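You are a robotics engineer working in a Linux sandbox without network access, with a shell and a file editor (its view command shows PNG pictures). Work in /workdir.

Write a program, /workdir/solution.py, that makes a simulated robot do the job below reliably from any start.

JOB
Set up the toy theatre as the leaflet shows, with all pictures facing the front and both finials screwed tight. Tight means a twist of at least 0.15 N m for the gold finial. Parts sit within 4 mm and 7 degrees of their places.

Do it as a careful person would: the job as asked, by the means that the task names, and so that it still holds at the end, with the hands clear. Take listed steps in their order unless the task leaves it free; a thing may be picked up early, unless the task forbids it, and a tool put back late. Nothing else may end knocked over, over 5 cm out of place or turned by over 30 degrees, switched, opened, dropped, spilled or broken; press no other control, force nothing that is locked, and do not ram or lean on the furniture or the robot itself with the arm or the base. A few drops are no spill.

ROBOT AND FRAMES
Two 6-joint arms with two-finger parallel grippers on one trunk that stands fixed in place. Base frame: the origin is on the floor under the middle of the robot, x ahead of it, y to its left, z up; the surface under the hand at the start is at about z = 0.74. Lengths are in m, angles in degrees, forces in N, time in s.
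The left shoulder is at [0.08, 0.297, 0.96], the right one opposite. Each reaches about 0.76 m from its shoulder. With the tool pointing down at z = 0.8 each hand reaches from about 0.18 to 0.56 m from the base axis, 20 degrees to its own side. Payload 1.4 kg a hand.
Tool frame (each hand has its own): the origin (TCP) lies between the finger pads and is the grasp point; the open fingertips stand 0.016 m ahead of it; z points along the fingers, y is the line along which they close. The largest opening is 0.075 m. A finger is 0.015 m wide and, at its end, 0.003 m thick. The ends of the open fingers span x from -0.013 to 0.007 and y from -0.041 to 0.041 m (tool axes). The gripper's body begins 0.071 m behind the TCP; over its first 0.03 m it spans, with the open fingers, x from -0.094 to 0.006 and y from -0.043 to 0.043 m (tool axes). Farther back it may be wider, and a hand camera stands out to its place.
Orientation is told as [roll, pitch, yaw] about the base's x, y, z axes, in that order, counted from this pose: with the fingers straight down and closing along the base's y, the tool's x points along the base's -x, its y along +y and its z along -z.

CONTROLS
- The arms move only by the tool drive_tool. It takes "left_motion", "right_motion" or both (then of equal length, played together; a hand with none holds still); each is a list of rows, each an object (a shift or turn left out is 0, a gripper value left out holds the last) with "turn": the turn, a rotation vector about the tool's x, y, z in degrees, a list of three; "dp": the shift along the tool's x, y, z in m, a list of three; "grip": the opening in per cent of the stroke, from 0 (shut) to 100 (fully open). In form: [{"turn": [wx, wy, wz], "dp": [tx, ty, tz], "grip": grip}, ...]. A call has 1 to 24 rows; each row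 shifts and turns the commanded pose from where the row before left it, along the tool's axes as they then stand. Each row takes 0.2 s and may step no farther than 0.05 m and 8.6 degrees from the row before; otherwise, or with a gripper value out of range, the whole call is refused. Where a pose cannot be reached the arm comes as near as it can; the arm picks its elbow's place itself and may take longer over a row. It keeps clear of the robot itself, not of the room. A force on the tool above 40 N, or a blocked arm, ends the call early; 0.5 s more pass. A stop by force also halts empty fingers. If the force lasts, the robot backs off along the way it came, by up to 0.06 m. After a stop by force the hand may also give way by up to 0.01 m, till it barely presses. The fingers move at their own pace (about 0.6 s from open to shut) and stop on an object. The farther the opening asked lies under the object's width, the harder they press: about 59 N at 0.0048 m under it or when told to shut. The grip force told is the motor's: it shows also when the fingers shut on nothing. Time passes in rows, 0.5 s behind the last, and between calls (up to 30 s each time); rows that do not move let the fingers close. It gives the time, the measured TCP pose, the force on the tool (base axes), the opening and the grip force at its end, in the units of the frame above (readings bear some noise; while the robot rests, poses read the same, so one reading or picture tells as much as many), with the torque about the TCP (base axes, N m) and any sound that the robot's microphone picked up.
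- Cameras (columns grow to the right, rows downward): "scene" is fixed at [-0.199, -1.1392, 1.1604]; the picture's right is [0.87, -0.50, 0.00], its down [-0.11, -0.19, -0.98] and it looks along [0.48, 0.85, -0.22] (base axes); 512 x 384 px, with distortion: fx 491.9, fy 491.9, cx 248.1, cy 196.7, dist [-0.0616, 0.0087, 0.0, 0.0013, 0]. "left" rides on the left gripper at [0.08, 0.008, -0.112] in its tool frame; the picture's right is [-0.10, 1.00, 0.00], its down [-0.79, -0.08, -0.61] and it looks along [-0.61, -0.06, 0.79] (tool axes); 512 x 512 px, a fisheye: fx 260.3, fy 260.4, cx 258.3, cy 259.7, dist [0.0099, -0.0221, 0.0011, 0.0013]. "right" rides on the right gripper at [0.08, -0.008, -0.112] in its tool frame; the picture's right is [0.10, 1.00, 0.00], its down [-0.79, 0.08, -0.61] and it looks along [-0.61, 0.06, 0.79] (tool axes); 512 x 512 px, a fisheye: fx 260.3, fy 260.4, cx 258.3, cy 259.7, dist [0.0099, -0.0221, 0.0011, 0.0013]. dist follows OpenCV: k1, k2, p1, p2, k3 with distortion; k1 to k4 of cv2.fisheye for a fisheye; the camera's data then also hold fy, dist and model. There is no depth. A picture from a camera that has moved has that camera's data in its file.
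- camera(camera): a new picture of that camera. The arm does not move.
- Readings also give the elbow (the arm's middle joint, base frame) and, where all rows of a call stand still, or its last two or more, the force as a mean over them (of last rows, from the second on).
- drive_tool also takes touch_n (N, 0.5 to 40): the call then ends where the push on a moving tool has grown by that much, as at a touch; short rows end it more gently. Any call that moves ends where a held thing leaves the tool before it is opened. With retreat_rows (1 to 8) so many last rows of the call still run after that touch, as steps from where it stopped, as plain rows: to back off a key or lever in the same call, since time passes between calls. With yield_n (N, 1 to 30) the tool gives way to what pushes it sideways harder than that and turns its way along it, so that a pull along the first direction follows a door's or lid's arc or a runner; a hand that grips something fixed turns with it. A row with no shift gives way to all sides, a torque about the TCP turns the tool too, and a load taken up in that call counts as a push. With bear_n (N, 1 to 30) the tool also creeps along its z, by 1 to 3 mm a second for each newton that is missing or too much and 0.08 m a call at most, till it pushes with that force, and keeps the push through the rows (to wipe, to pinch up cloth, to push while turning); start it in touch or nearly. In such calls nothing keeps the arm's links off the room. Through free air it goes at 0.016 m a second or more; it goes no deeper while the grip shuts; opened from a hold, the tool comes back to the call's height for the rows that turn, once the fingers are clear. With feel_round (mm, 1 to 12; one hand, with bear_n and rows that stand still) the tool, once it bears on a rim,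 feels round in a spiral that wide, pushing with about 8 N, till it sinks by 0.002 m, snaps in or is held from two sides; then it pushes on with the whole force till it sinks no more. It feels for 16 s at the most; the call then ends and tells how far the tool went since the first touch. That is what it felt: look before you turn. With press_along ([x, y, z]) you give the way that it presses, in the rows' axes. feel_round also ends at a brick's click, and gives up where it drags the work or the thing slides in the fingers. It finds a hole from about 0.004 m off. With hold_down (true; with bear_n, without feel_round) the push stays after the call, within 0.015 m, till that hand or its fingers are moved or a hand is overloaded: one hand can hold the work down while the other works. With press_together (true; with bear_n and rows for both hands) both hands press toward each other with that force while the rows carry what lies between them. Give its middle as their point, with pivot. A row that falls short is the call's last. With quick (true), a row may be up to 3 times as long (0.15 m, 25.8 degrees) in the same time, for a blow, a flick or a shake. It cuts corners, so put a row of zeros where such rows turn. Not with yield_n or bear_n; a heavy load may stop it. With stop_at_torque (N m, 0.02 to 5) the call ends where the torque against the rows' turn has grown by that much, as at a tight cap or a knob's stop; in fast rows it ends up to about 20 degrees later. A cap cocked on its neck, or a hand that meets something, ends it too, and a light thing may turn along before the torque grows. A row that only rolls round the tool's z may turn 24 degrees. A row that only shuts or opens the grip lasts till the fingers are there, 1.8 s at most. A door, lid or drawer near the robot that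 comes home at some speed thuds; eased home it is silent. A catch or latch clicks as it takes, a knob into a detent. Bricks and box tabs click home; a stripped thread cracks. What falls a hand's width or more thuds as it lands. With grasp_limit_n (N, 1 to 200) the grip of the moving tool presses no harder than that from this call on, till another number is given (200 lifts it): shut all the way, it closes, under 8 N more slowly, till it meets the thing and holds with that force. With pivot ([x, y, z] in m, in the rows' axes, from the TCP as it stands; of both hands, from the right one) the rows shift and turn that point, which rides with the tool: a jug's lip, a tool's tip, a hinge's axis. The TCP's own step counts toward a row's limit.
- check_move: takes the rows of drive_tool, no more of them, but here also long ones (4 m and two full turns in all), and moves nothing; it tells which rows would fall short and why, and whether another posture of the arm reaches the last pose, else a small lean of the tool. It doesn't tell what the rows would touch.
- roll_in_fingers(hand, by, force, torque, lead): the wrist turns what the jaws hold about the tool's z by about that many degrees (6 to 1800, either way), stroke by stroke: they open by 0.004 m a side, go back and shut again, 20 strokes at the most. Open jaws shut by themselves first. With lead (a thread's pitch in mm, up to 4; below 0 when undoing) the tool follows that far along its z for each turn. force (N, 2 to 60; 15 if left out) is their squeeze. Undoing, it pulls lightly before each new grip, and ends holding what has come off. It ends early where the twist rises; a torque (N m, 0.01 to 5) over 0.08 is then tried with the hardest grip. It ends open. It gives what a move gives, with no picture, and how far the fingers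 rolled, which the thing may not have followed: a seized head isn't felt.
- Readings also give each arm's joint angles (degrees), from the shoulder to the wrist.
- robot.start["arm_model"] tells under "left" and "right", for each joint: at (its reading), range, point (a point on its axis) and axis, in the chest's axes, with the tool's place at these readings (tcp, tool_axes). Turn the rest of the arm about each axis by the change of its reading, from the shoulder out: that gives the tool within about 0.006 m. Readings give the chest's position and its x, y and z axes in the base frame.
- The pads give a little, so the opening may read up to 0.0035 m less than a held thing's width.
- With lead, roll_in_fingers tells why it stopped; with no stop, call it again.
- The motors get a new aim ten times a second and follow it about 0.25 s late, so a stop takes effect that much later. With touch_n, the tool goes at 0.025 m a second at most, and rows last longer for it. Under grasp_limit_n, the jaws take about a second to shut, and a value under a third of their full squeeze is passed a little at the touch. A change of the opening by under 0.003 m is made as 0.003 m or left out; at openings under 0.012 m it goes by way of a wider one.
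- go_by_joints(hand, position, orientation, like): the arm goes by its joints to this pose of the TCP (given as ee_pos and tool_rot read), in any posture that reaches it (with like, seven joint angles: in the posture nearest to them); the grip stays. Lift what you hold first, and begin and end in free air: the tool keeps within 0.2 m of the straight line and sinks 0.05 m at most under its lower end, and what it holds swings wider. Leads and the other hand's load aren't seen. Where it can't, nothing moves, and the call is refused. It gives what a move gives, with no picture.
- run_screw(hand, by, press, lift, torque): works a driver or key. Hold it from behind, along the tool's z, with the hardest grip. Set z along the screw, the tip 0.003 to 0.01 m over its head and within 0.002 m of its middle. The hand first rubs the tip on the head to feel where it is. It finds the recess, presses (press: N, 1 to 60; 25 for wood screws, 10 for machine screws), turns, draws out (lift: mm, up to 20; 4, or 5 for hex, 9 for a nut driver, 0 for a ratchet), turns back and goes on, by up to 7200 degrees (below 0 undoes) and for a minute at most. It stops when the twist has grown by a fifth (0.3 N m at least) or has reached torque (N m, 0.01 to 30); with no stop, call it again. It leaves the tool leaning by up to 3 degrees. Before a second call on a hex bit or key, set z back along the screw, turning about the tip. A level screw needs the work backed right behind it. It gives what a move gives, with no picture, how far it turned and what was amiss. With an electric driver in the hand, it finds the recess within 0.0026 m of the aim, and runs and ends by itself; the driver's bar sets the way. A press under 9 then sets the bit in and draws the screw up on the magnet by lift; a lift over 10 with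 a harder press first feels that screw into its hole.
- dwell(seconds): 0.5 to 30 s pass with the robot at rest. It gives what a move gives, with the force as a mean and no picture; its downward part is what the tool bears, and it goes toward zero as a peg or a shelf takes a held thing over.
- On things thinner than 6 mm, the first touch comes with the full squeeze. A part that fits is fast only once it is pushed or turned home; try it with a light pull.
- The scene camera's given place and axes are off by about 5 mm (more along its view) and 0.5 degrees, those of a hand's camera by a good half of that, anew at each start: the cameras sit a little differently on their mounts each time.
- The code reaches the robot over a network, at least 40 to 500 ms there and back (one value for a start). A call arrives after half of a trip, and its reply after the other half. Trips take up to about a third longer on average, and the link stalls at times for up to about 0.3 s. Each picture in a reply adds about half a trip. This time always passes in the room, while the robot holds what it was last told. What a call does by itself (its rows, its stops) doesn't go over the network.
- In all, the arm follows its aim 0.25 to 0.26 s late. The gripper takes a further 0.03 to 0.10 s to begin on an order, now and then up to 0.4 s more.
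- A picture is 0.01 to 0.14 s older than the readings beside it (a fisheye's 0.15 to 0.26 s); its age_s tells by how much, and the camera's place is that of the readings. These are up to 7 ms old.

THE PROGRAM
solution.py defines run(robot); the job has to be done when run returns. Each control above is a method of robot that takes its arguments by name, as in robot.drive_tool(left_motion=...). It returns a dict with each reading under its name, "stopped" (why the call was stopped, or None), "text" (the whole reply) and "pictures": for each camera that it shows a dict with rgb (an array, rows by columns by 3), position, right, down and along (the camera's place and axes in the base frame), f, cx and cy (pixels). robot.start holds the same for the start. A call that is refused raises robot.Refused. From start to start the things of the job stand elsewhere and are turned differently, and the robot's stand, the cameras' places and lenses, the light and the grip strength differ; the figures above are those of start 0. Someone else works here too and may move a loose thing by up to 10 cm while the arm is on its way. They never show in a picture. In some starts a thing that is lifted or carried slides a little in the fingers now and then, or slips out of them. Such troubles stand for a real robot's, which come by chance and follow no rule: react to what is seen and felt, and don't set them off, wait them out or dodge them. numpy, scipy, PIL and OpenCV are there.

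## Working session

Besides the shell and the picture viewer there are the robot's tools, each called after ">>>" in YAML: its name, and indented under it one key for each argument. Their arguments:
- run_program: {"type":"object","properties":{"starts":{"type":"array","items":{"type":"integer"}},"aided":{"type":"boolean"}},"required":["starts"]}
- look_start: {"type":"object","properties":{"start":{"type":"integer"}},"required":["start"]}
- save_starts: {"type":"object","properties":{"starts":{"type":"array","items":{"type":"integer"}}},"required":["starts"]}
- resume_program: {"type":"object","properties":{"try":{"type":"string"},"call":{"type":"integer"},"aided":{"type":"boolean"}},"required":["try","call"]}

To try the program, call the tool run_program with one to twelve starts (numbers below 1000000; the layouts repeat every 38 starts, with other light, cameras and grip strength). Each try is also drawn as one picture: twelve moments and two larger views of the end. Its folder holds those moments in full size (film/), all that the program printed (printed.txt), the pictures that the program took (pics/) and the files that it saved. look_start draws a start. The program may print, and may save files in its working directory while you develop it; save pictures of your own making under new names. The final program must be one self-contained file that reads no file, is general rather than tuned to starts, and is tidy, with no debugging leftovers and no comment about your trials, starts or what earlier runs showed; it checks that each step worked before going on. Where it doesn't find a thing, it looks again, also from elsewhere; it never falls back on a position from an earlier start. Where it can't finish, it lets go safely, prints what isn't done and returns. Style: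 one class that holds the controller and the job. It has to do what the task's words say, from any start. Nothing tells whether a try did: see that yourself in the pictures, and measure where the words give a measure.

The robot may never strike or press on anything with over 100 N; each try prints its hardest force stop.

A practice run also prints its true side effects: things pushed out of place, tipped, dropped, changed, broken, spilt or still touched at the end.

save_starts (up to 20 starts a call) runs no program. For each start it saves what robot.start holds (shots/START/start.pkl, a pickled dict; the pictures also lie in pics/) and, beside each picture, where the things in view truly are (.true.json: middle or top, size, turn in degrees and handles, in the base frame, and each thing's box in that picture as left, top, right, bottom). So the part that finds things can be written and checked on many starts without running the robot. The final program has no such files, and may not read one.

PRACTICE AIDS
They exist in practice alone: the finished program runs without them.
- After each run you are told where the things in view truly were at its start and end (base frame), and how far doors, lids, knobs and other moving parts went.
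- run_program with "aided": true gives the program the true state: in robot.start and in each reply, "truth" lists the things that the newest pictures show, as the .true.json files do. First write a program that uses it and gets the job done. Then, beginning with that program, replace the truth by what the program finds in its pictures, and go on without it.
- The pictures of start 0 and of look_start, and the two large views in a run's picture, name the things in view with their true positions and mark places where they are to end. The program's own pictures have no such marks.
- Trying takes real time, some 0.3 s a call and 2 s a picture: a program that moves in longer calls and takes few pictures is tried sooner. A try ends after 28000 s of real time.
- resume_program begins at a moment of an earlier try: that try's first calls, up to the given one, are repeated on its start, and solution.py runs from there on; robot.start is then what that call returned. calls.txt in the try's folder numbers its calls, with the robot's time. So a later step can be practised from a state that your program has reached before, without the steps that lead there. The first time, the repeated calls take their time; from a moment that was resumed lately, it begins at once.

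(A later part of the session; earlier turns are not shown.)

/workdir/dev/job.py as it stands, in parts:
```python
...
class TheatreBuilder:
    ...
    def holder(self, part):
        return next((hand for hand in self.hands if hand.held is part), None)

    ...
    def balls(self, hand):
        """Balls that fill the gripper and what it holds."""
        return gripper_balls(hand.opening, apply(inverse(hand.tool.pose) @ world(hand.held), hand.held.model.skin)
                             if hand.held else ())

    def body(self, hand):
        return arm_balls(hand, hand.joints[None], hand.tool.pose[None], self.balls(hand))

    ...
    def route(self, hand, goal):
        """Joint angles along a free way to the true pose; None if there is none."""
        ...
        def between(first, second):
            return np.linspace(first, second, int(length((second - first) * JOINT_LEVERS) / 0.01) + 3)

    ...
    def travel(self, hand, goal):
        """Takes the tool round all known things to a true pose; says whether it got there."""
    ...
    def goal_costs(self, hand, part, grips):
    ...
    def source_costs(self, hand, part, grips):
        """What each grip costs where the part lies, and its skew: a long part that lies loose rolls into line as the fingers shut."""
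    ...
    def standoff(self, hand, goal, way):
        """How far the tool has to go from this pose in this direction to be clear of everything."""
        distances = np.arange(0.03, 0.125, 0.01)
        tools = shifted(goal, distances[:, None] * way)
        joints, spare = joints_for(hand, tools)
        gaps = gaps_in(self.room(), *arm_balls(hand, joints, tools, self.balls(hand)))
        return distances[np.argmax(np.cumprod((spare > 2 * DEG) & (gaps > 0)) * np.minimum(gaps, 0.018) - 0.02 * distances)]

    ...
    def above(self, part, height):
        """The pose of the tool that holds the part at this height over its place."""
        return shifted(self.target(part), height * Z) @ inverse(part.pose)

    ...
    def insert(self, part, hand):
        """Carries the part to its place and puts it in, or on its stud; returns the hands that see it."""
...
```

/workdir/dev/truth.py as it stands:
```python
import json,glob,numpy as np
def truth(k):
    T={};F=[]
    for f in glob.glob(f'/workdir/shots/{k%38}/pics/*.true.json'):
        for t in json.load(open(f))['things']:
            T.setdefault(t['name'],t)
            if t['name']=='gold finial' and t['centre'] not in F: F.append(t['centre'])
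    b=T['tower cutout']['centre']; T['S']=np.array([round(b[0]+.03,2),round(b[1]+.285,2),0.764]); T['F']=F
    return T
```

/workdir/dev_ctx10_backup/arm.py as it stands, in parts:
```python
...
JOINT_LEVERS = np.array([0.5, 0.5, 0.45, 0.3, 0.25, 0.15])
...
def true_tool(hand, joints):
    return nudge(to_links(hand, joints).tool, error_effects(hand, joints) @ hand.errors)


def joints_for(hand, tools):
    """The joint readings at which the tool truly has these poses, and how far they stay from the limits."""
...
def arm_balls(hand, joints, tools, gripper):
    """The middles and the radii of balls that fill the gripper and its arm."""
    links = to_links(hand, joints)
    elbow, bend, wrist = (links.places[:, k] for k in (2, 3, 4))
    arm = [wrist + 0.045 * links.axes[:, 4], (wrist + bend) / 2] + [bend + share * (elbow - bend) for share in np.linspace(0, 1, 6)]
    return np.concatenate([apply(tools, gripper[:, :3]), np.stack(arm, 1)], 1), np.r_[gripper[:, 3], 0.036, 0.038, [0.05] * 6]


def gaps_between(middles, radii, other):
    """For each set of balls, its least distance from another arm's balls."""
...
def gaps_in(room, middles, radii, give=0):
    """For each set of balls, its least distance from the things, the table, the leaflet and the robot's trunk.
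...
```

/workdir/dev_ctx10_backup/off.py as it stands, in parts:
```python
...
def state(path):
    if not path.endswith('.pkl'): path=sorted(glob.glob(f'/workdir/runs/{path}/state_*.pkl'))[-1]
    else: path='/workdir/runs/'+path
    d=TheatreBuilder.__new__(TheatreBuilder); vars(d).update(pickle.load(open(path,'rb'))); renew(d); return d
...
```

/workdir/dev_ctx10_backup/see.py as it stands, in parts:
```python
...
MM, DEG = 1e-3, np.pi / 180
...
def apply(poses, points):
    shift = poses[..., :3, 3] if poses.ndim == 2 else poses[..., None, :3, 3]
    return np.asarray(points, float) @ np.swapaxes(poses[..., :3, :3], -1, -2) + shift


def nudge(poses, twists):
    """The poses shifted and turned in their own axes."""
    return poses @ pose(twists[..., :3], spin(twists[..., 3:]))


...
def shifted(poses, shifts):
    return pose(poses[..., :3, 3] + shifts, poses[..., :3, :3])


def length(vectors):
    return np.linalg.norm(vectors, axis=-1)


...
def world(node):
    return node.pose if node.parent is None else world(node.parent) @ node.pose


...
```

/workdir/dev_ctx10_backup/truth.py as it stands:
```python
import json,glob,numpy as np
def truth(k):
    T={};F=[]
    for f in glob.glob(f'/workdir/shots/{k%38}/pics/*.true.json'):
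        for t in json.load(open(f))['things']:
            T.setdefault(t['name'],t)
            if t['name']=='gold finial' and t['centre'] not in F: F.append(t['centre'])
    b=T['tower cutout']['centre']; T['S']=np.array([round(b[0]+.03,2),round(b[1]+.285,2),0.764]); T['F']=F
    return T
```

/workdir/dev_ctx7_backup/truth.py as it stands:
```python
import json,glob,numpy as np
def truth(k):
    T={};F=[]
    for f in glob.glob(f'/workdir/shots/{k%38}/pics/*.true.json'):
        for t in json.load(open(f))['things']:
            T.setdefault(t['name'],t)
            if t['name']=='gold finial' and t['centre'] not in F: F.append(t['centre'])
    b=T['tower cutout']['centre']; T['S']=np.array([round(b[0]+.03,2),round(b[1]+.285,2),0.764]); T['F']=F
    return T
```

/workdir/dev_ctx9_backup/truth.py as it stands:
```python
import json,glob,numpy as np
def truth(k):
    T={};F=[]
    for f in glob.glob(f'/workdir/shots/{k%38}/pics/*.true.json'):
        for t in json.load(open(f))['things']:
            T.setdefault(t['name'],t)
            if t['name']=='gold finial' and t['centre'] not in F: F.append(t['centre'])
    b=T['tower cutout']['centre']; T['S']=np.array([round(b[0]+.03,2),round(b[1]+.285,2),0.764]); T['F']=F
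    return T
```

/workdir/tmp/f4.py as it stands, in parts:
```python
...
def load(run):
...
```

View /workdir/tmp/a.png

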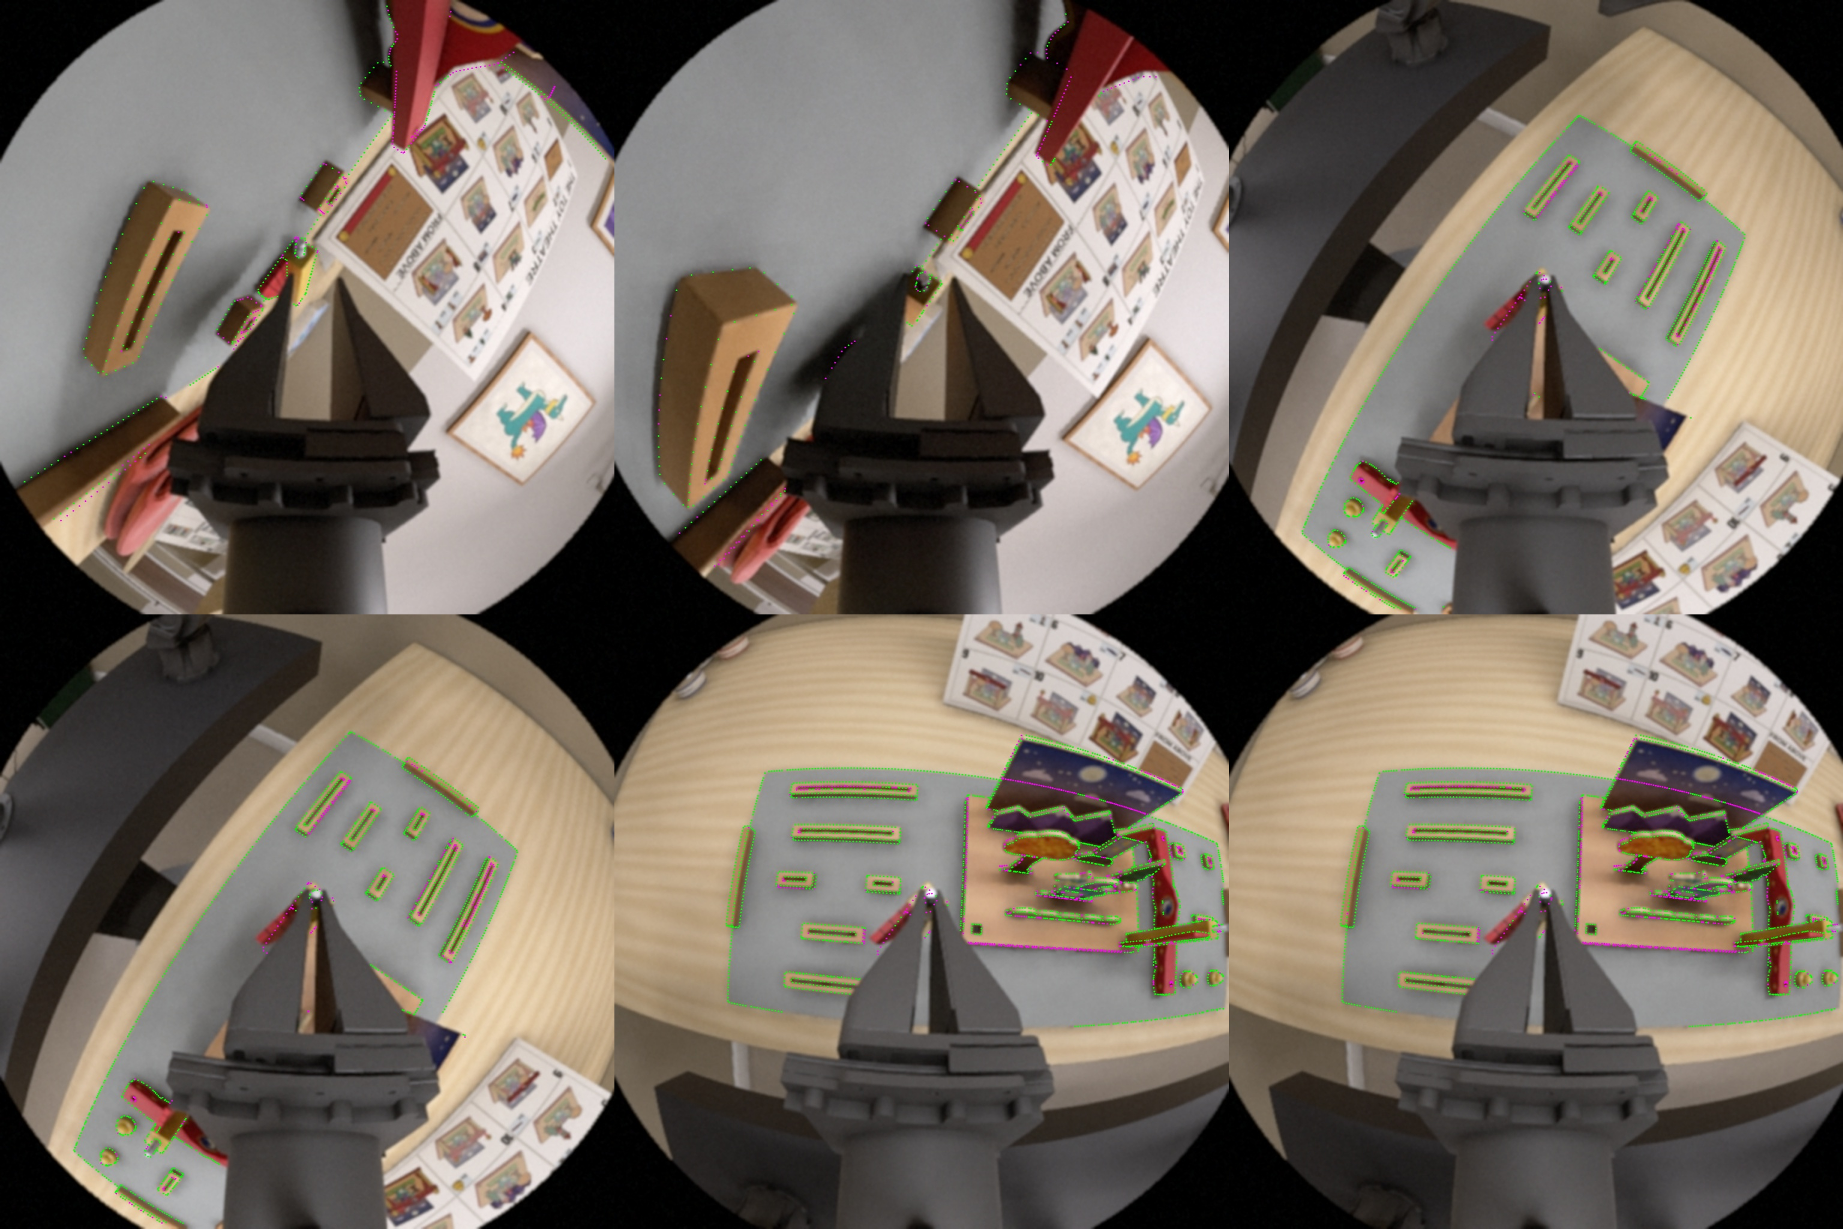

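```bash
cd /workdir && cp -r dev dev_ctx11_backup && cat > tmp/w1.py <<'EOF'
import sys; sys.path.insert(0,'/workdir/dev')
from off import *
import __main__; __main__.Thing=Thing
d=state('035_start109/state_327.pkl'); p=d.P['left post']; h=d.right
goal=d.above(p,p.depth); goal=shifted(goal,d.standoff(h,goal,Z)*Z)
print(goal[:3,3]*1e3, joints_for(h,goal)[0]/DEG, joints_for(h,goal)[1]/DEG, h.joints/DEG)
room,gr,other=d.room(),d.balls(h),d.body(d.left)
J=np.linspace(h.joints,joints_for(h,goal)[0],21)
b=arm_balls(h,J,true_tool(h,J),gr)
print(gaps_in(room,*b)*1e3); print(gaps_between(*b,other)*1e3)
print(true_tool(h,J)[:,:3,3]*1e3)
print(apply(true_tool(h,J)@p.pose,[0,0,0])*1e3)
d=state('035_start109/state_315.pkl'); p=d.P['left post']
print('post',world(p)[:3,3]*1e3, world(p)[:3,:3])
for h in d.hands:
    c,sk=d.source_costs(h,p,p.grips); e=d.goal_costs(h,p,p.grips)
    for w in np.unique(p.grips.widths):
        s=p.grips.widths==w; print(h.name,round(w*1e3),np.isfinite(c[s]).sum(),round(c[s].min(),1),'end',round(e[s].min(),1),'both',round((c+e-p.grips.costs)[s].min(),1))
EOF
python tmp/w1.py
```

```text
[359.9 110.9 958.8] [  37.6   43.8   67.2   60.5   45.2 -103. ] 14.968000779101617 [ -5.6  40.  142.2 -65.5  20.9 -59.8]
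[ -8.9 -30.1 -50.9 -70.  -75.6 -75.2 -71.8 -65.5 -56.2 -44.  -41.9 -39.9 -36.2 -36.8 -29.6 -20.8 -10.3  -1.   -0.3   9.1  25. ]
[1000. 1000. 1000. 1000. 1000. 1000. 1000. 1000. 1000. 1000. 1000. 1000. 1000. 1000. 1000. 1000. 1000. 1000. 1000. 1000. 1000.]
[[ 492.4 -250.   793.2]
 [ 499.1 -230.8  790.2]
 [ 504.4 -211.1  788.5]
 [ 508.4 -190.9  788.3]
 [ 511.  -170.5  789.5]
 [ 512.1 -149.9  792. ]
 [ 511.8 -129.2  795.8]
 [ 510.  -108.6  800.9]
 [ 506.7  -88.   807.3]
 [ 502.   -67.7  814.8]
 [ 495.8  -47.7  823.5]
 [ 488.1  -28.1  833.3]
 [ 479.    -9.1  844.1]
 [ 468.5    9.2  855.8]
 [ 456.6   26.8  868.4]
 [ 443.4   43.5  881.9]
 [ 429.    59.3  896.1]
 [ 413.3   74.   911. ]
 [ 396.5   87.6  926.4]
 [ 378.7   99.9  942.4]
 [ 359.9  110.9  958.8]]
[[[ 645.1 -310.7  777.5]
  [ 645.1 -310.7  777.5]
  [ 645.1 -310.7  777.5]
  ...
  [ 645.1 -310.7  777.5]
  [ 645.1 -310.7  777.5]
  [ 645.1 -310.7  777.5]]

 [[ 652.8 -284.5  763. ]
  [ 652.8 -284.5  763. ]
  [ 652.8 -284.5  763. ]
  ...
  [ 652.8 -284.5  763. ]
  [ 652.8 -284.5  763. ]
  [ 652.8 -284.5  763. ]]

 [[ 658.  -257.7  749.9]
  [ 658.  -257.7  749.9]
  [ 658.  -257.7  749.9]
  ...
  [ 658.  -257.7  749.9]
  [ 658.  -257.7  749.9]
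  [ 658.  -257.7  749.9]]

 ...

 [[ 417.1  102.   763.3]
  [ 417.1  102.   763.3]
  [ 417.1  102.   763.3]
  ...
  [ 417.1  102.   763.3]
  [ 417.1  102.   763.3]
  [ 417.1  102.   763.3]]

 [[ 386.7  111.5  778. ]
  [ 386.7  111.5  778. ]
  [ 386.7  111.5  778. ]
  ...
  [ 386.7  111.5  778. ]
  [ 386.7  111.5  778. ]
  [ 386.7  111.5  778. ]]

 [[ 355.5  118.7  794. ]
  [ 355.5  118.7  794. ]
  [ 355.5  118.7  794. ]
  ...
  [ 355.5  118.7  794. ]
  [ 355.5  118.7  794. ]
  [ 355.5  118.7  794. ]]]
post [ 646.7 -311.5  748.7] [[ 0.1  0.4 -0.9]
 [ 0.   0.9  0.4]
 [ 1.  -0.1  0.1]]
left 6 0 inf end 2.0 both inf
left 10 0 inf end inf both inf
left 16 0 inf end 0.3 both inf
left 23 0 inf end inf both inf
left 28 0 inf end inf both inf
left 41 0 inf end 4.0 both inf
right 6 22 2.2 end 2.1 both 4.4
right 10 0 inf end inf both inf
right 16 3 0.6 end 0.5 both inf
right 23 0 inf end 6.6 both inf
right 28 0 inf end inf both inf
right 41 0 inf end 4.3 both inf
```

```bash
cd /workdir && cat tmp/p2.py; cat tmp/ed.py; grep -n '!!' runs/034_start88/log.txt | head; ls runs/034_start88/*.pkl
```

```text
# offline dry run of the decisions:  p2.py K..
import sys,pickle,time,glob,os; sys.path.insert(0,'/workdir/dev')
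from job import *
from truth import truth
np.set_printoptions(precision=0,suppress=True,linewidth=200)
class R: Refused=KeyError
class Dry(TheatreBuilder):
    s=''
    def find_board(s): pass
    def search(s,parts,near=()):
        if not hasattr(s,'seen'):
            s.seen=1
            for p in parts:
                p.pose=s.L[p.name]; p.parent=s.board if over_board(apply(p.pose,p.model.middle),0) else s.table
    def plan(s,p): s.last=super().plan(p); return s.last
    def take(s,p,h): s.cur=p; s.h=h
    def withdraw(s,h): pass
    def hand_over(s,*a): pass
    def set_down(s,h,spot):
        p=s.cur; p.parent,p.pose=s.board,inverse(s.board.pose)@spot; s.s+=f' [shelve {p.name} {h.name[0]} {apply(p.pose,p.model.middle)[:2]*1e3}]'
    def drag_board(s,h,pull): s.s+=f' [drag {h.name[0]} {pull*1e3:.0f} c{s.handle_hold(h,pull)[0]:.1f}]'; s.board.pose=s.swung(h,pull)
    def insert(s,p,h):
        c,H=s.last; s.s+=f' | {p.name[:2] if p.kind=="cutout" else p.name[0]+p.name.split()[-1][:2]} {c:.1f}'+('' if p.kind=='cutout' else '>'.join(f'{x.hand.name[0]}{x.width*1e3:.0f}' for x in H))
        p.parent,p.pose=s.stage,p.place
    def screw(s,*a): pass
    press_home=watch=inspect=stand_down=screw
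    def recover(s,p): raise SystemError
def setup(k):
    r=R(); r.start=pickle.load(open(f'/workdir/shots/{k}/start.pkl','rb')); d=Dry(r); S=truth(k)['S']
    d.board.pose=pose(S); d.table.parent=None; d.table.pose=pose(S); d.L=pickle.load(open(f'/workdir/tmp/lay{k}.pkl','rb'))
    return d,S
if __name__=='__main__':
  for k in map(int,sys.argv[1:]):
    d,S=setup(k); t=time.time()
    try: d.build()
    except SystemError: d.s+=' FAIL'
    print(k,S[:2]*100,d.s,f'{time.time()-t:.0f}s',flush=True)
def sub(path, old, new, n=1):
    path='/workdir/dev/'+path+'.py' if '.' not in path else path
    s=open(path).read(); assert s.count(old)==n,(path,old,s.count(old)); open(path,'w').write(s.replace(old,new))
def between(path, a, b, new):
    path='/workdir/dev/'+path+'.py'; s=open(path).read(); i=s.index(a); j=s.index(b,i); open(path,'w').write(s[:i]+new+s[j:])
295:#170 !! install: the tower doesn't sit right
394:#228 !! install: the tower doesn't sit right
503:#281 !! insert: the left hand finds no free way
1040:#660 !! peck: the right finial doesn't go in
1057:#671 !! set_down: the right finial isn't seen where it should be
1074:#683 !! set_down: the right finial isn't seen where it should be
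1083:#686 !! travel: stopped in row 9 (right hand): the held thing left the tool; the commanded pose is now the measured one
1186:#737 !! screw: the right finial isn't seen where it should be
runs/034_start88/record.pkl
runs/034_start88/state_009.pkl
runs/034_start88/state_039.pkl
runs/034_start88/state_069.pkl
runs/034_start88/state_105.pkl
runs/034_start88/state_134.pkl
runs/034_start88/state_170.pkl
runs/034_start88/state_228.pkl
runs/034_start88/state_269.pkl
runs/034_start88/state_281.pkl
runs/034_start88/state_323.pkl
runs/034_start88/state_389.pkl
runs/034_start88/state_417.pkl
runs/034_start88/state_467.pkl
runs/034_start88/state_509.pkl
runs/034_start88/state_660.pkl
runs/034_start88/state_671.pkl
runs/034_start88/state_683.pkl
runs/034_start88/state_686.pkl
runs/034_start88/state_772.pkl
runs/034_start88/views_009.pkl
runs/034_start88/views_181.pkl
runs/034_start88/views_239.pkl
runs/034_start88/views_361.pkl
runs/034_start88/views_697.pkl
runs/034_start88/views_705.pkl
```

```bash
cd /workdir && cat > tmp/e6.py <<'EOF'
from ed import *
between('job', "    def route(self, hand, goal):", "    def travel(self, hand, goal):", '''    def route(self, hand, goal):
        """Joint angles along a free way to the true pose; None if there is none."""
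        room, gripper, other = self.room(), self.balls(hand), self.body(self.other(hand))
        ends = np.array([hand.joints, joints_for(hand, goal)[0]])
        tips = true_tool(hand, ends)[:, :3, 3]

        def gaps(joints):
            balls = arm_balls(hand, joints, true_tool(hand, joints), gripper)
            return np.minimum(gaps_in(room, *balls), gaps_between(*balls, other) - 0.012)

        end_gaps = gaps(ends)

        def free(joints):
            near = end_gaps + 0.3 * cdist(true_tool(hand, joints)[:, :3, 3], tips) - 1.5 * MM
            return gaps(joints) > np.minimum(0.02, near.min(1))

        wander = np.linspace(0.04, 0.2, 900)[:, None]
        tools = true_tool(hand, ends[0] + np.clip(self.chance.uniform(-0.4, 1.4, wander.shape), 0, 1) * (ends[1] - ends[0]))
        tools = nudge(tools, self.chance.normal(0, 3 * wander * (0, 0, 0, 1, 1, 1)))
        tools[:, :3, 3] += self.chance.normal((-0.3, 0, 1), 0.7, (len(tools), 3)) * wander
        stops, spare = joints_for(hand, tools)
        return connect(ends, stops[spare > 3 * DEG], free, self.chance)

''')
open('/workdir/dev/arm.py','a').write('''

def straight_way(first, second):
    return np.linspace(first, second, int(length((second - first) * JOINT_LEVERS) / 0.01) + 3)


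def grow(tree, target, free):
    """Adds a way to the tree that goes on from its nearest point toward the target; says whether it gets there."""
    apart = [length((way - target) * JOINT_LEVERS) for way in tree]
    k = np.argmin([each.min() for each in apart])
    start = tree[k][:apart[k].argmin() + 1]
    joints = straight_way(start[-1], target)[1:]
    for first in range(0, len(joints), 8):
        clear = free(joints[first:first + 8])
        if not clear.all():
            tree.append(np.r_[start, joints[:max(first + clear.argmin() - 1, 0)]])
            return False
    tree.append(np.r_[start, joints])
    return True


def connect(ends, stops, free, chance):
    """A free way between two sets of joint angles, or None.

    Trees grow from both toward the stops till they meet; then the corners of the way are cut."""
    trees = [[ends[:1]], [ends[1:]]]
    for k, stop in enumerate((ends[0], *stops)):
        grow(trees[k % 2], stop, free)
        if grow(trees[1 - k % 2], trees[k % 2][-1][-1], free):
            break
    else:
        return None
    way = np.r_[trees[0][-1], trees[1][-1][-2::-1]]
    for _ in range(80 if k else 0):
        first, second = np.sort(chance.integers(len(way), size=2))
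        cut = straight_way(way[first], way[second])
        if len(cut) < second - first and free(cut[1::4]).all() and free(cut).all():
            way = np.r_[way[:first], cut, way[second + 1:]]
    return way
''')
EOF
PYTHONPATH=tmp python tmp/e6.py && cat > tmp/w2.py <<'EOF'
import sys; sys.path.insert(0,sys.argv[1])
import pickle,time
from job import *
import __main__; __main__.Thing=Thing
np.set_printoptions(precision=1,suppress=True,linewidth=200)
def state(path):
    d=TheatreBuilder.__new__(TheatreBuilder); vars(d).update(pickle.load(open('/workdir/runs/'+path,'rb'))); d.P={p.name:p for p in d.parts}; return d
def trial(d,h,goal,tag,n=4):
    out=[]
    for i in range(n):
        t=time.time(); w=d.route(h,goal)
        out.append('fail' if w is None else f'{length(np.diff(w,axis=0)*JOINT_LEVERS).sum():.2f}'); out[-1]+=f'({time.time()-t:.0f}s)'
    print(tag,f'direct {length((joints_for(h,goal)[0]-h.joints)*JOINT_LEVERS):.2f}',*out,flush=True)
for st,name in (('035_start109/state_327.pkl','left post'),('035_start109/state_330.pkl','left post'),('034_start88/state_281.pkl','mountain')):
    d=state(st); p=d.P[name]; h=d.holder(p)
    goal=d.above(p,p.depth); goal=shifted(goal,d.standoff(h,goal,Z)*Z)
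    trial(d,h,goal,st)
EOF
python tmp/w2.py /workdir/dev & python tmp/w2.py /workdir/dev_ctx11_backup > tmp/old.txt; wait; cat tmp/old.txt
```

```text
035_start109/state_327.pkl direct 0.97 1.57(10s) 1.90(10s) 1.76(10s) 1.65(10s)
035_start109/state_330.pkl direct 0.96 1.42(6s) 1.36(6s) 1.42(5s) 1.74(5s)
034_start88/state_281.pkl direct 0.28 fail(15s) fail(16s) 0.55(8s) 0.54(13s)
035_start109/state_327.pkl direct 0.97 fail(13s) fail(11s) fail(12s) fail(11s)
035_start109/state_330.pkl direct 0.96 fail(10s) fail(10s) fail(10s) fail(12s)
034_start88/state_281.pkl direct 0.28 fail(29s) 0.74(24s) fail(22s) fail(29s)
```

```bash
cd /workdir && grep -n 'connect(\|dijkstra' dev/*.py; cat dev/replay.py; sed -n 1,30p dev/see.py
```

```text
dev/arm.py:224:def connect(ends, stops, free, chance):
dev/job.py:139:        return connect(ends, stops[spare > 3 * DEG], free, self.chance)
dev/see.py:8:from scipy.sparse.csgraph import dijkstra
import sys,pickle,glob,json,os; sys.path.insert(0,'/workdir/dev')
from job import *
from PIL import Image
_parts={p.name:p for p in make_parts()}
MODELS={**{n:p.model for n,p in _parts.items()},'board':board_model(),'stage':stage_model(),'table':table_model()}
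for h in('left','right'):
    MODELS[h+' hand']=palm_model()
    for k in(1,-1): MODELS[f'{h} finger {k}']=finger_model(k)
import functools
@functools.cache
def record(run): return pickle.load(open(f'{run}/record.pkl','rb'))
def lessons(run): return record(run)[0]
def pic_of(run,n,hand):
    L=[l for l in lessons(run) if l['n']>0]; fs=sorted(glob.glob(f'{run}/pics/*.png'),key=lambda f:int(os.path.basename(f).split('_')[0])); calls=record(run)[1]
    cams=[c[0] for c in calls if c[1]=='camera']; fs=[f for f in fs if not os.path.basename(f).startswith('000')]
    f=fs[cams.index(n)-len(cams)]; assert hand in f,(f,hand)
    p=json.load(open(f[:-4]+'.json')); p['rgb']=np.array(Image.open(f).convert('RGB')); return p
def rebuild(run,l):
    p=pic_of(run,l['n'],l['hand']); ns={n:frame(n,None,P,MODELS[n]) for n,P in l['poses'].items()}
    bl=[n for k,n in ns.items() if 'hand' in k or 'finger' in k]; nodes=[n for n in ns.values() if not any(n is b for b in bl)]
    return make_view(p,frame('eye',None,l['tool']@l['eye']),bl),nodes
from contextlib import contextmanager, suppress
from types import SimpleNamespace as Thing

import cv2
import numpy as np
from scipy import ndimage
from scipy.optimize import least_squares
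from scipy.sparse.csgraph import dijkstra
from scipy.spatial import cKDTree
from scipy.spatial.distance import cdist
from scipy.spatial.transform import Rotation

MM, DEG = 1e-3, np.pi / 180
X, Y, Z = np.eye(3)
TOOL_DOWN = np.diag([-1.0, 1, -1])
TABLE_HEIGHT = 0.74


# ---------------------------------------------------------------- poses

def spin(vectors):
    """The rotation matrices of rotation vectors."""
    vectors = np.asarray(vectors, float)
    if vectors.ndim == 1:
        return cv2.Rodrigues(vectors)[0]
    return Rotation.from_rotvec(vectors.reshape(-1, 3)).as_matrix().reshape(*vectors.shape, 3)


def spin_of(matrices):
    return Rotation.from_matrix(matrices.reshape(-1, 3, 3)).as_rotvec().reshape(matrices.shape[:-1])
```

```bash
cd /workdir && sed -n 30,410p dev/see.py
```

```text
    return Rotation.from_matrix(matrices.reshape(-1, 3, 3)).as_rotvec().reshape(matrices.shape[:-1])


def pose(place=(0, 0, 0), axes=np.eye(3)):
    result = np.zeros((*np.broadcast_shapes(np.shape(place)[:-1], axes.shape[:-2]), 4, 4))
    result[..., :3, :3], result[..., :3, 3], result[..., 3, 3] = axes, place, 1
    return result


def inverse(poses):
    axes = np.swapaxes(poses[..., :3, :3], -1, -2)
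    return pose(-(axes @ poses[..., :3, 3:])[..., 0], axes)


def apply(poses, points):
    shift = poses[..., :3, 3] if poses.ndim == 2 else poses[..., None, :3, 3]
    return np.asarray(points, float) @ np.swapaxes(poses[..., :3, :3], -1, -2) + shift


def nudge(poses, twists):
    """The poses shifted and turned in their own axes."""
    return poses @ pose(twists[..., :3], spin(twists[..., 3:]))


def twist_to(poses, goals):
    steps = inverse(poses) @ goals
    return np.concatenate([steps[..., :3, 3], spin_of(steps[..., :3, :3])], -1)


def turned(vectors):
    return pose(axes=spin(vectors))


def shifted(poses, shifts):
    return pose(poses[..., :3, 3] + shifts, poses[..., :3, :3])


def length(vectors):
    return np.linalg.norm(vectors, axis=-1)


def unit(vectors):
    return vectors / (length(vectors)[..., None] + 1e-12)


def spread(shift, turn):
    """A pose's uncertainty from standard deviations in mm and degrees."""
    return np.diag(np.r_[np.ones(3) * shift * MM, np.ones(3) * turn * DEG])


def spread_flat(shift, turn):
    """The same for a thing that can only slide on a level top."""
    return spread(shift, turn)[:, [0, 1, 5]]


# ---------------------------------------------------------------- solids

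PAINTS = {  # as they look where the board is an even grey of 135
    'unknown': (128, 128, 128), 'table': (185, 160, 126), 'board': (135, 135, 135), 'wood': (197, 147, 103),
    'rack': (91, 64, 38), 'hole': (19, 10, 5), 'ply': (165, 138, 100), 'hand': (36, 33, 31), 'red': (140, 38, 39),
    'gold': (153, 120, 48), 'steel': (120, 118, 115), 'green': (56, 72, 25), 'purple': (43, 27, 59),
    'orange': (120, 61, 9), 'pine': (18, 47, 22), 'teal': (19, 67, 61), 'bark': (39, 18, 7), 'rock': (61, 56, 50),
    'wall': (107, 101, 92), 'dusk': (87, 64, 63), 'night': (35, 36, 72),
}
PAINT = {name: index for index, name in enumerate(PAINTS)}


def triangulate(outline):
    """Index triples that cover a simple polygon."""
    def turn(a, b, c):
        return (b[0] - a[0]) * (c[..., 1] - a[1]) - (b[1] - a[1]) * (c[..., 0] - a[0])
    left = list(range(len(outline)))
    if cv2.contourArea(outline.astype(np.float32), True) < 0:
        left.reverse()
    triples = []
    while len(left) > 2:
        for k in range(len(left)):
            ear = [left[k - 2], left[k - 1], left[k]]
            a, b, c = outline[ear]
            rest = outline[[i for i in left if i not in ear]].reshape(-1, 2)
            if turn(a, b, c) > 0 and not ((turn(a, b, rest) >= 0) & (turn(b, c, rest) >= 0)
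                                          & (turn(c, a, rest) >= 0)).any():
                break
        triples.append(ear)
        left.remove(ear[1])
    return triples


def loft(first, second, paint, caps=None, outline=None, exact=True):
    """A solid between two rings of points (mm); its edges are measured in pictures only if exact."""
    first, second = np.array(first, float) * MM, np.array(second, float) * MM
    count = len(first)
    fan = triangulate(outline) if outline is not None else [(0, k, k + 1) for k in range(1, count - 1)]
    after = np.roll(np.arange(count), -1)
    faces = np.concatenate([first[np.array(fan)], second[np.array(fan)],
                            np.stack([first, first[after], second[after]], 1),
                            np.stack([first, second[after], second], 1)])
    caps = caps or (paint, paint)
    paints = np.repeat([PAINT[caps[0]], PAINT[caps[1]], PAINT[paint]], [len(fan), len(fan), 2 * count])
    edges = np.concatenate([np.stack(pair, 1) for pair in
                            ((first, first[after]), (second, second[after]), (first, second))])
    return faces, paints, edges if exact else edges[:0]


def prism(outline, axis, low, high, paint, caps=None, exact=True):
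    outline = np.array(outline, float).reshape(-1, 2)
    return loft(np.insert(outline, axis, low, 1), np.insert(outline, axis, high, 1), paint, caps, outline, exact)


def box(xs, ys, zs, paint, top=None, exact=True):
    return prism([(xs[0], ys[0]), (xs[1], ys[0]), (xs[1], ys[1]), (xs[0], ys[1])], 2, *zs, paint,
                 (paint, top or paint), exact)


def ring(radius, z, middle=(0, 0), sides=16):
    angles = np.arange(sides) * 2 * np.pi / sides
    return np.c_[middle[0] + radius * np.cos(angles), middle[1] + radius * np.sin(angles), np.full(sides, z)]


def thin_out(points, pitch):
    """Indices that keep one point in each cell of a grid."""
    return np.sort(np.unique(np.round(points / pitch) @ np.pi ** np.arange(points.shape[1]), return_index=True)[1])


def shape(*solids, pitch=2.5 * MM):
    """Joins solids into a model: faces, points with directions along the edges, and points all over its skin."""
    faces, paints, edges = (np.concatenate(each) for each in zip(*solids))
    counts = np.maximum(1, np.round(length(edges[:, 1] - edges[:, 0]) / pitch)).astype(int)
    share = np.concatenate([(np.arange(n) + 0.5) / n for n in counts] + [[]])[:, None]
    edges = np.repeat(edges, counts, 0)
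    points = edges[:, 0] * (1 - share) + edges[:, 1] * share
    areas = length(np.cross(faces[:, 1] - faces[:, 0], faces[:, 2] - faces[:, 0])) / 2
    corners = np.repeat(faces, np.ceil(areas / (1.5 * MM) ** 2).astype(int) * (areas < 0.02), 0)
    mixes = np.random.default_rng(0).dirichlet((1, 1, 1), len(corners))
    skin = np.r_[faces.reshape(-1, 3), points, np.einsum('ni,nij->nj', mixes, corners)]
    middle = (skin.min(0) + skin.max(0)) / 2
    return Thing(faces=faces, paints=paints, points=points, runs=unit(edges[:, 1] - edges[:, 0]),
                 skin=skin[thin_out(skin, 2.5 * MM)], middle=middle, radius=length(skin - middle).max())


def cast(origin, rays, faces):
    """The nearest face (-1: none) and its distance along each ray."""
    corners = faces - origin
    walls = np.cross(corners, np.roll(corners, -1, 1))
    volume = np.sum(corners[:, 0] * walls[:, 1], 1)
    walls = (walls * np.sign(volume)[:, None, None]).astype(np.float32)
    nearest, depth = np.full(len(rays), -1), np.full(len(rays), 9.0)
    for start in range(0, len(rays), 2000):
        some = rays[start:start + 2000].astype(np.float32)
        inside = (some @ walls[:, 0].T > 0) & (some @ walls[:, 1].T >= 0) & (some @ walls[:, 2].T >= 0)
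        ray, face = np.divmod(np.flatnonzero(inside), len(faces))
        far = np.abs(volume[face]) / np.sum(some[ray] * walls[face].sum(1), 1)
        order = np.argsort(-far)
        nearest[start + ray[order]], depth[start + ray[order]] = face[order], far[order]
    return nearest, depth


# ---------------------------------------------------------------- frames and pictures

def frame(name, parent, place, model=None):
    """A node of the scene: its pose in its parent's axes, and what it looks like."""
    return Thing(name=name, parent=parent, pose=place, model=model)


def world(node):
    return node.pose if node.parent is None else world(node.parent) @ node.pose


def attach(node, parent):
    node.parent, node.pose = parent, inverse(world(parent)) @ world(node)


@contextmanager
def supposing(*changes):
    """Lets nodes stand elsewhere for a while; each change is a node, its parent and its pose."""
    before = [(node, node.parent, node.pose) for node, _, _ in changes]
    for node, parent, place in changes:
        node.parent, node.pose = parent, place
    yield
    for node, parent, place in before:
        node.parent, node.pose = parent, place


def frozen(node):
    return frame(node.name, None, world(node), node.model)


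def spread_about(node, shift, turn, pivot=None):
    """A node's uncertainty along and about the axes of a pose; if none is given, upright ones in its middle."""
    local = inverse(world(node)) @ (pose(apply(world(node), node.model.middle)) if pivot is None else pivot)
    axes = local[:3, :3]
    return np.block([[axes, np.cross(local[:3, 3], axes.T).T], [0 * axes, axes]]) @ spread(shift, turn)


def tone(rgb):
    """Two hues that shading doesn't change, and the brightness."""
    red, green, blue = np.moveaxis(np.log(np.maximum(rgb, 0) + 12.0), -1, 0)
    return np.stack([red - green, blue - green, 0.2 * (red + green + blue)], -1)


TONES = tone(np.array(list(PAINTS.values()), float))


def make_view(picture, eye, blinds=()):
    """A picture taken from the frame 'eye', with its colours balanced on the grey of the board."""
    view = Thing(eye=eye, blinds=list(blinds), rgb=cv2.GaussianBlur(picture['rgb'].astype(np.float32), (0, 0), 0.6),
                 focal=np.array([picture['f'], picture['fy']]), centre=np.array([picture['cx'], picture['cy']]),
                 lens=np.r_[picture['dist'][3::-1], 1.0])
    spots = np.mgrid[0.2:0.72:0.015, -0.5:0.5:0.015, TABLE_HEIGHT:1].reshape(3, -1).T
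    pixels = project(view, spots)
    colours = sample(view.rgb, pixels[None])[0][in_picture(view, pixels, 20)]
    greys = colours[(colours.max(1) < 1.22 * colours.min(1)) & (colours.min(1) > 70)]
    if len(greys) > 40:
        view.rgb *= 135 / np.median(greys, 0)
    return view


def to_pixels(view, points):
    """Pixels of points given in the camera's axes (fisheye)."""
    radius = np.hypot(points[..., 0], points[..., 1]) + 1e-12
    angle = np.arctan2(radius, points[..., 2])
    return points[..., :2] * (angle * np.polyval(view.lens, angle ** 2) / radius)[..., None] * view.focal + view.centre


def project(view, points):
    return to_pixels(view, apply(inverse(world(view.eye)), points))


def to_rays(view, pixels):
    """World directions of pixels."""
    flat = (pixels - view.centre) / view.focal
    radius = np.linalg.norm(flat, axis=-1, keepdims=True)
    angle = radius
    for _ in range(6):
        angle = radius / np.polyval(view.lens, np.minimum(angle, 1.4) ** 2)
    return np.concatenate([unit(flat) * np.sin(angle), np.cos(angle)], -1) @ world(view.eye)[:3, :3].T


def in_picture(view, pixels, margin=4):
    return ((pixels > margin) & (pixels < np.array(view.rgb.shape[1::-1]) - 1 - margin)).all(-1) & (
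        np.linalg.norm(pixels - view.centre, axis=-1) < 1.08 * view.focal[0] - margin)


def sample(image, pixels):
    pixels = pixels.astype(np.float32)
    return cv2.remap(image, pixels[..., 0], pixels[..., 1], cv2.INTER_CUBIC, borderMode=cv2.BORDER_REPLICATE)


def look_along(view, pixels, nodes):
    """What the model shows at these pixels: the index of the node (-1: none), the paint and the distance."""
    origin, rays = world(view.eye)[:3, 3], to_rays(view, pixels)
    owners, paints, depths = np.full(len(rays), -1), np.full(len(rays), PAINT['unknown']), np.full(len(rays), 9.0)
    for index, node in enumerate(nodes + view.blinds):
        place = world(node)
        middle = apply(place, node.model.middle) - origin
        some = np.flatnonzero(middle @ middle - np.maximum(rays @ middle, 0) ** 2 < node.model.radius ** 2)
        if len(some):
            face, depth = cast(origin, rays[some], apply(place, node.model.faces))
            nearer = depth < depths[some]
            some = some[nearer]
            owners[some], paints[some], depths[some] = index, node.model.paints[face[nearer]], depth[nearer]
    return owners, paints, depths


def outlines(view, nodes, wanted):
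    """The visible points of the wanted nodes' edges at which two different paints meet."""
    found = []
    for node in wanted:
        points = apply(inverse(world(view.eye)) @ world(node), node.model.points)
        runs = node.model.runs @ (inverse(world(view.eye)) @ world(node))[:3, :3].T
        pixels = to_pixels(view, points)
        along = to_pixels(view, points + MM * runs) - pixels
        keep = np.flatnonzero(in_picture(view, pixels) & (np.linalg.norm(along, axis=1) > 0.12))
        found.append((np.full(len(keep), [n is node for n in nodes].index(True)), node.model.points[keep],
                      pixels[keep], unit(along[keep, ::-1] * (1, -1)), np.linalg.norm(points[keep], axis=1)))
    owner, points, pixels, normals, depth = (np.concatenate(each) for each in zip(*found))
    owners, paints, depths = (each.reshape(2, -1) for each in
                              look_along(view, np.r_[pixels - 0.6 * normals, pixels + 0.6 * normals], nodes))
    own = (owners == owner) & (np.abs(depths - depth) < 0.006 + 0.03 * depth)
    hidden = (depths < depth - 0.003) & ~own
    keep = np.flatnonzero(own.any(0) & ~hidden.any(0) & (paints[0] != paints[1]))
    keep = keep[thin_out(np.c_[pixels[keep] / 2.5, paints[:, keep].T], 1)]
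    return Thing(view=view, owner=owner[keep], points=points[keep], pixels=pixels[keep], normals=normals[keep],
                 paints=paints[:, keep], nodes=nodes)


def find_steps(marks, reach, most=5):
    """Searches the picture across each outline point for steps in colour like the expected one."""
    offsets = np.arange(-reach - 2, reach + 2.1, 0.5)
    lines = marks.pixels[:, None] + offsets[:, None] * marks.normals[:, None]
    along = marks.normals[:, None, ::-1] * (1, -1)
    colours = sum(sample(marks.view.rgb, lines + side * along) for side in (-1, 0, 1)) / 3
    light = np.maximum(colours, 0) ** 1.5
    slope = light[:, 4:-2] - light[:, 2:-4]
    slope = np.linalg.norm(slope - 0.6 * slope.mean(-1, keepdims=True), axis=-1)
    before, here, after = slope[:, :-2], slope[:, 1:-1], slope[:, 2:]
    peak = (here > before) & (here >= after)
    places = offsets[4:-4] + 0.25 * peak * (after - before) / (2 * here - before - after + 1e-9)
    tones = tone(colours)
    seen = tones[:, 7:-1] - tones[:, 1:-7]
    expected = (TONES[marks.paints[1]] - TONES[marks.paints[0]])[:, None]
    shaded = expected + np.clip(seen - expected, -0.2, 0.2) * Z
    size = np.linalg.norm(seen, axis=-1)
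    alike = np.clip(np.sum(unit(seen) * unit(shaded), -1), 0, 1) ** 2
    alike[(marks.paints == PAINT['unknown']).any(0)] = 0.5
    enough = np.clip(0.3 * np.linalg.norm(expected, axis=-1), 0.08, 0.3)
    merit = peak * alike * size ** 2 / (size ** 2 + enough ** 2) * in_picture(marks.view, lines[:, 4:-4], 1)
    best = np.argsort(-merit, 1)[:, :most]
    return np.take_along_axis(places, best, 1), np.take_along_axis(merit, best, 1)


def offsets_of(all_marks):
    """How far across its edge each outline point now lies from where it was marked (pixels)."""
    result = []
    for marks in all_marks:
        back = inverse(world(marks.view.eye))
        poses = np.array([back @ world(node) for node in marks.nodes])[marks.owner]
        points = np.einsum('nij,nj->ni', poses[:, :3, :3], marks.points) + poses[:, :3, 3]
        result.append(np.sum((to_pixels(marks.view, points) - marks.pixels) * marks.normals, 1))
    return np.concatenate(result)


def fit(views, nodes, wanted, free, rounds=3):
    """Moves the free frames, given as (node, uncertainty), till the wanted nodes' outlines lie on the pictures' edges.

    Returns for each wanted node the number of its outline points and the share of them that was found."""
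    starts = [node.pose for node, _ in free]
    ends = np.cumsum([doubt.shape[1] for _, doubt in free])

    def place(values):
        for (node, doubt), start, some in zip(free, starts, np.split(values, ends[:-1])):
            node.pose = nudge(start, doubt @ some)

    values, unity = np.zeros(ends[-1]), np.eye(ends[-1])
    chance = np.random.default_rng(0)
    covariance = unity
    for round_ in range(rounds):
        all_marks = [outlines(view, nodes, wanted) for view in views]
        owner = np.concatenate([marks.owner for marks in all_marks])
        found = np.zeros(len(owner), bool)
        if len(owner) == 0:
            break
        slopes = []
        for step in unity:
            place(values + 0.01 * step)
            slopes.append(offsets_of(all_marks) / 0.01)
        slopes = np.array(slopes).T
        doubt = np.linalg.norm(slopes, axis=1) * 0.25 ** round_
        reach = int(np.clip(2.5 * np.percentile(doubt, 85), 3, 45))
        steps, merits = (np.concatenate(each) for each in zip(*(find_steps(marks, reach) for marks in all_marks
                                                                if len(marks.owner))))

        def settle(change, widths):
            for width in widths:
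                misses = steps - (slopes @ change)[:, None]
                weights = merits * np.exp(-0.5 * (misses / width) ** 2)
                total = weights.sum(1)
                trust = total / (total + 0.1) * np.minimum(1, total + 0.3) / (2 * width) ** 2
                normal = slopes.T @ (trust[:, None] * slopes) + unity
                pull = slopes.T @ (trust * np.sum(weights * misses, 1) / (total + 1e-9))
                change = change + np.linalg.solve(normal, pull - values - change)
            return weights.max(1).sum() - np.sum((values + change) ** 2), change, normal, misses

        tries = [(0 * values, reach / 2), (0 * values, 1.5)]
        if round_ == 0 and reach > 4:
            guesses = chance.normal(size=(1500, len(values)))
            some = chance.permutation(len(steps))[:300]
            misses = steps[some] - (guesses @ slopes[some].T)[..., None]
            worth = np.max(merits[some] * np.exp(-0.5 * (misses / (reach / 8 + 1)) ** 2), -1).sum(1)
            tries += [(guess, reach / 8 + 1) for guess in guesses[np.argsort(-worth)[:10]]]
        _, change, normal, misses = max((settle(guess, np.geomspace(width, 0.8, 12)) for guess, width in tries),
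                                        key=lambda each: each[0])
        values, covariance = values + change, np.linalg.inv(normal)
        place(values)
        found = ((np.abs(misses) < 1.2) & (merits > 0.15)).any(1)
    by_view = np.split(found, np.cumsum([len(marks.owner) for marks in all_marks])[:-1])
    mine = {node.name: owner == [n is node for n in nodes].index(True) for node in wanted}
    return Thing(count={name: int(own.sum()) for name, own in mine.items()},
                 share={name: float(found[own].sum() / max(1, own.sum())) for name, own in mine.items()},
                 by_view=[(len(some), some.sum() / max(1, len(some))) for some in by_view],
                 covariance=covariance, values=values)
```

```bash
cd /workdir && sed -i '/from scipy.sparse.csgraph import dijkstra/d' dev/see.py && cat tmp/crop.py && python tmp/crop.py tmp/a.png 035_start109 "left post" 260 318 320 322 338 339 343 344 349 350
```

```text
"""crop.py out RUN part size n... : crops (raw | overlay) round a part in pictures"""
import sys,pickle,glob; sys.path.insert(0,'/workdir/dev')
from off import *
import __main__; __main__.Thing=Thing
out,run,name,size=sys.argv[1:5]; size=int(size)
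L,C=pickle.load(open(f'/workdir/runs/{run}/record.pkl','rb')); d=state(run); tiles=[]
for n in map(int,sys.argv[5:]):
    l=[x for x in L if x['n']==n][-1]; h=d.left if l['hand']=='left' else d.right
    v=d.optics[h.name]; h.tool.pose=l['tool']; h.eye.pose=l['eye']; v.eye=h.eye
    P=l['poses'].get(name,l['poses']['stage']); mid=d.P[name].model.middle if name in d.P else 0*Z
    c=(project(v,apply(P,mid[None]))[0]*2).astype(int).clip(size,1024-size)
    im=cv2.imread(f'/workdir/runs/{run}/ov/{n:03d}_{h.name}.jpg')[c[1]-size:c[1]+size,c[0]-size:c[0]+size]
    im=cv2.resize(im,(400,400),interpolation=cv2.INTER_CUBIC); cv2.putText(im,f'{n} {h.name}',(5,20),0,0.6,(0,255,255),2); tiles.append(im)
while len(tiles)%4: tiles.append(0*tiles[0])
cv2.imwrite(out,np.vstack([np.hstack(tiles[k:k+4]) for k in range(0,len(tiles),4)]))
```

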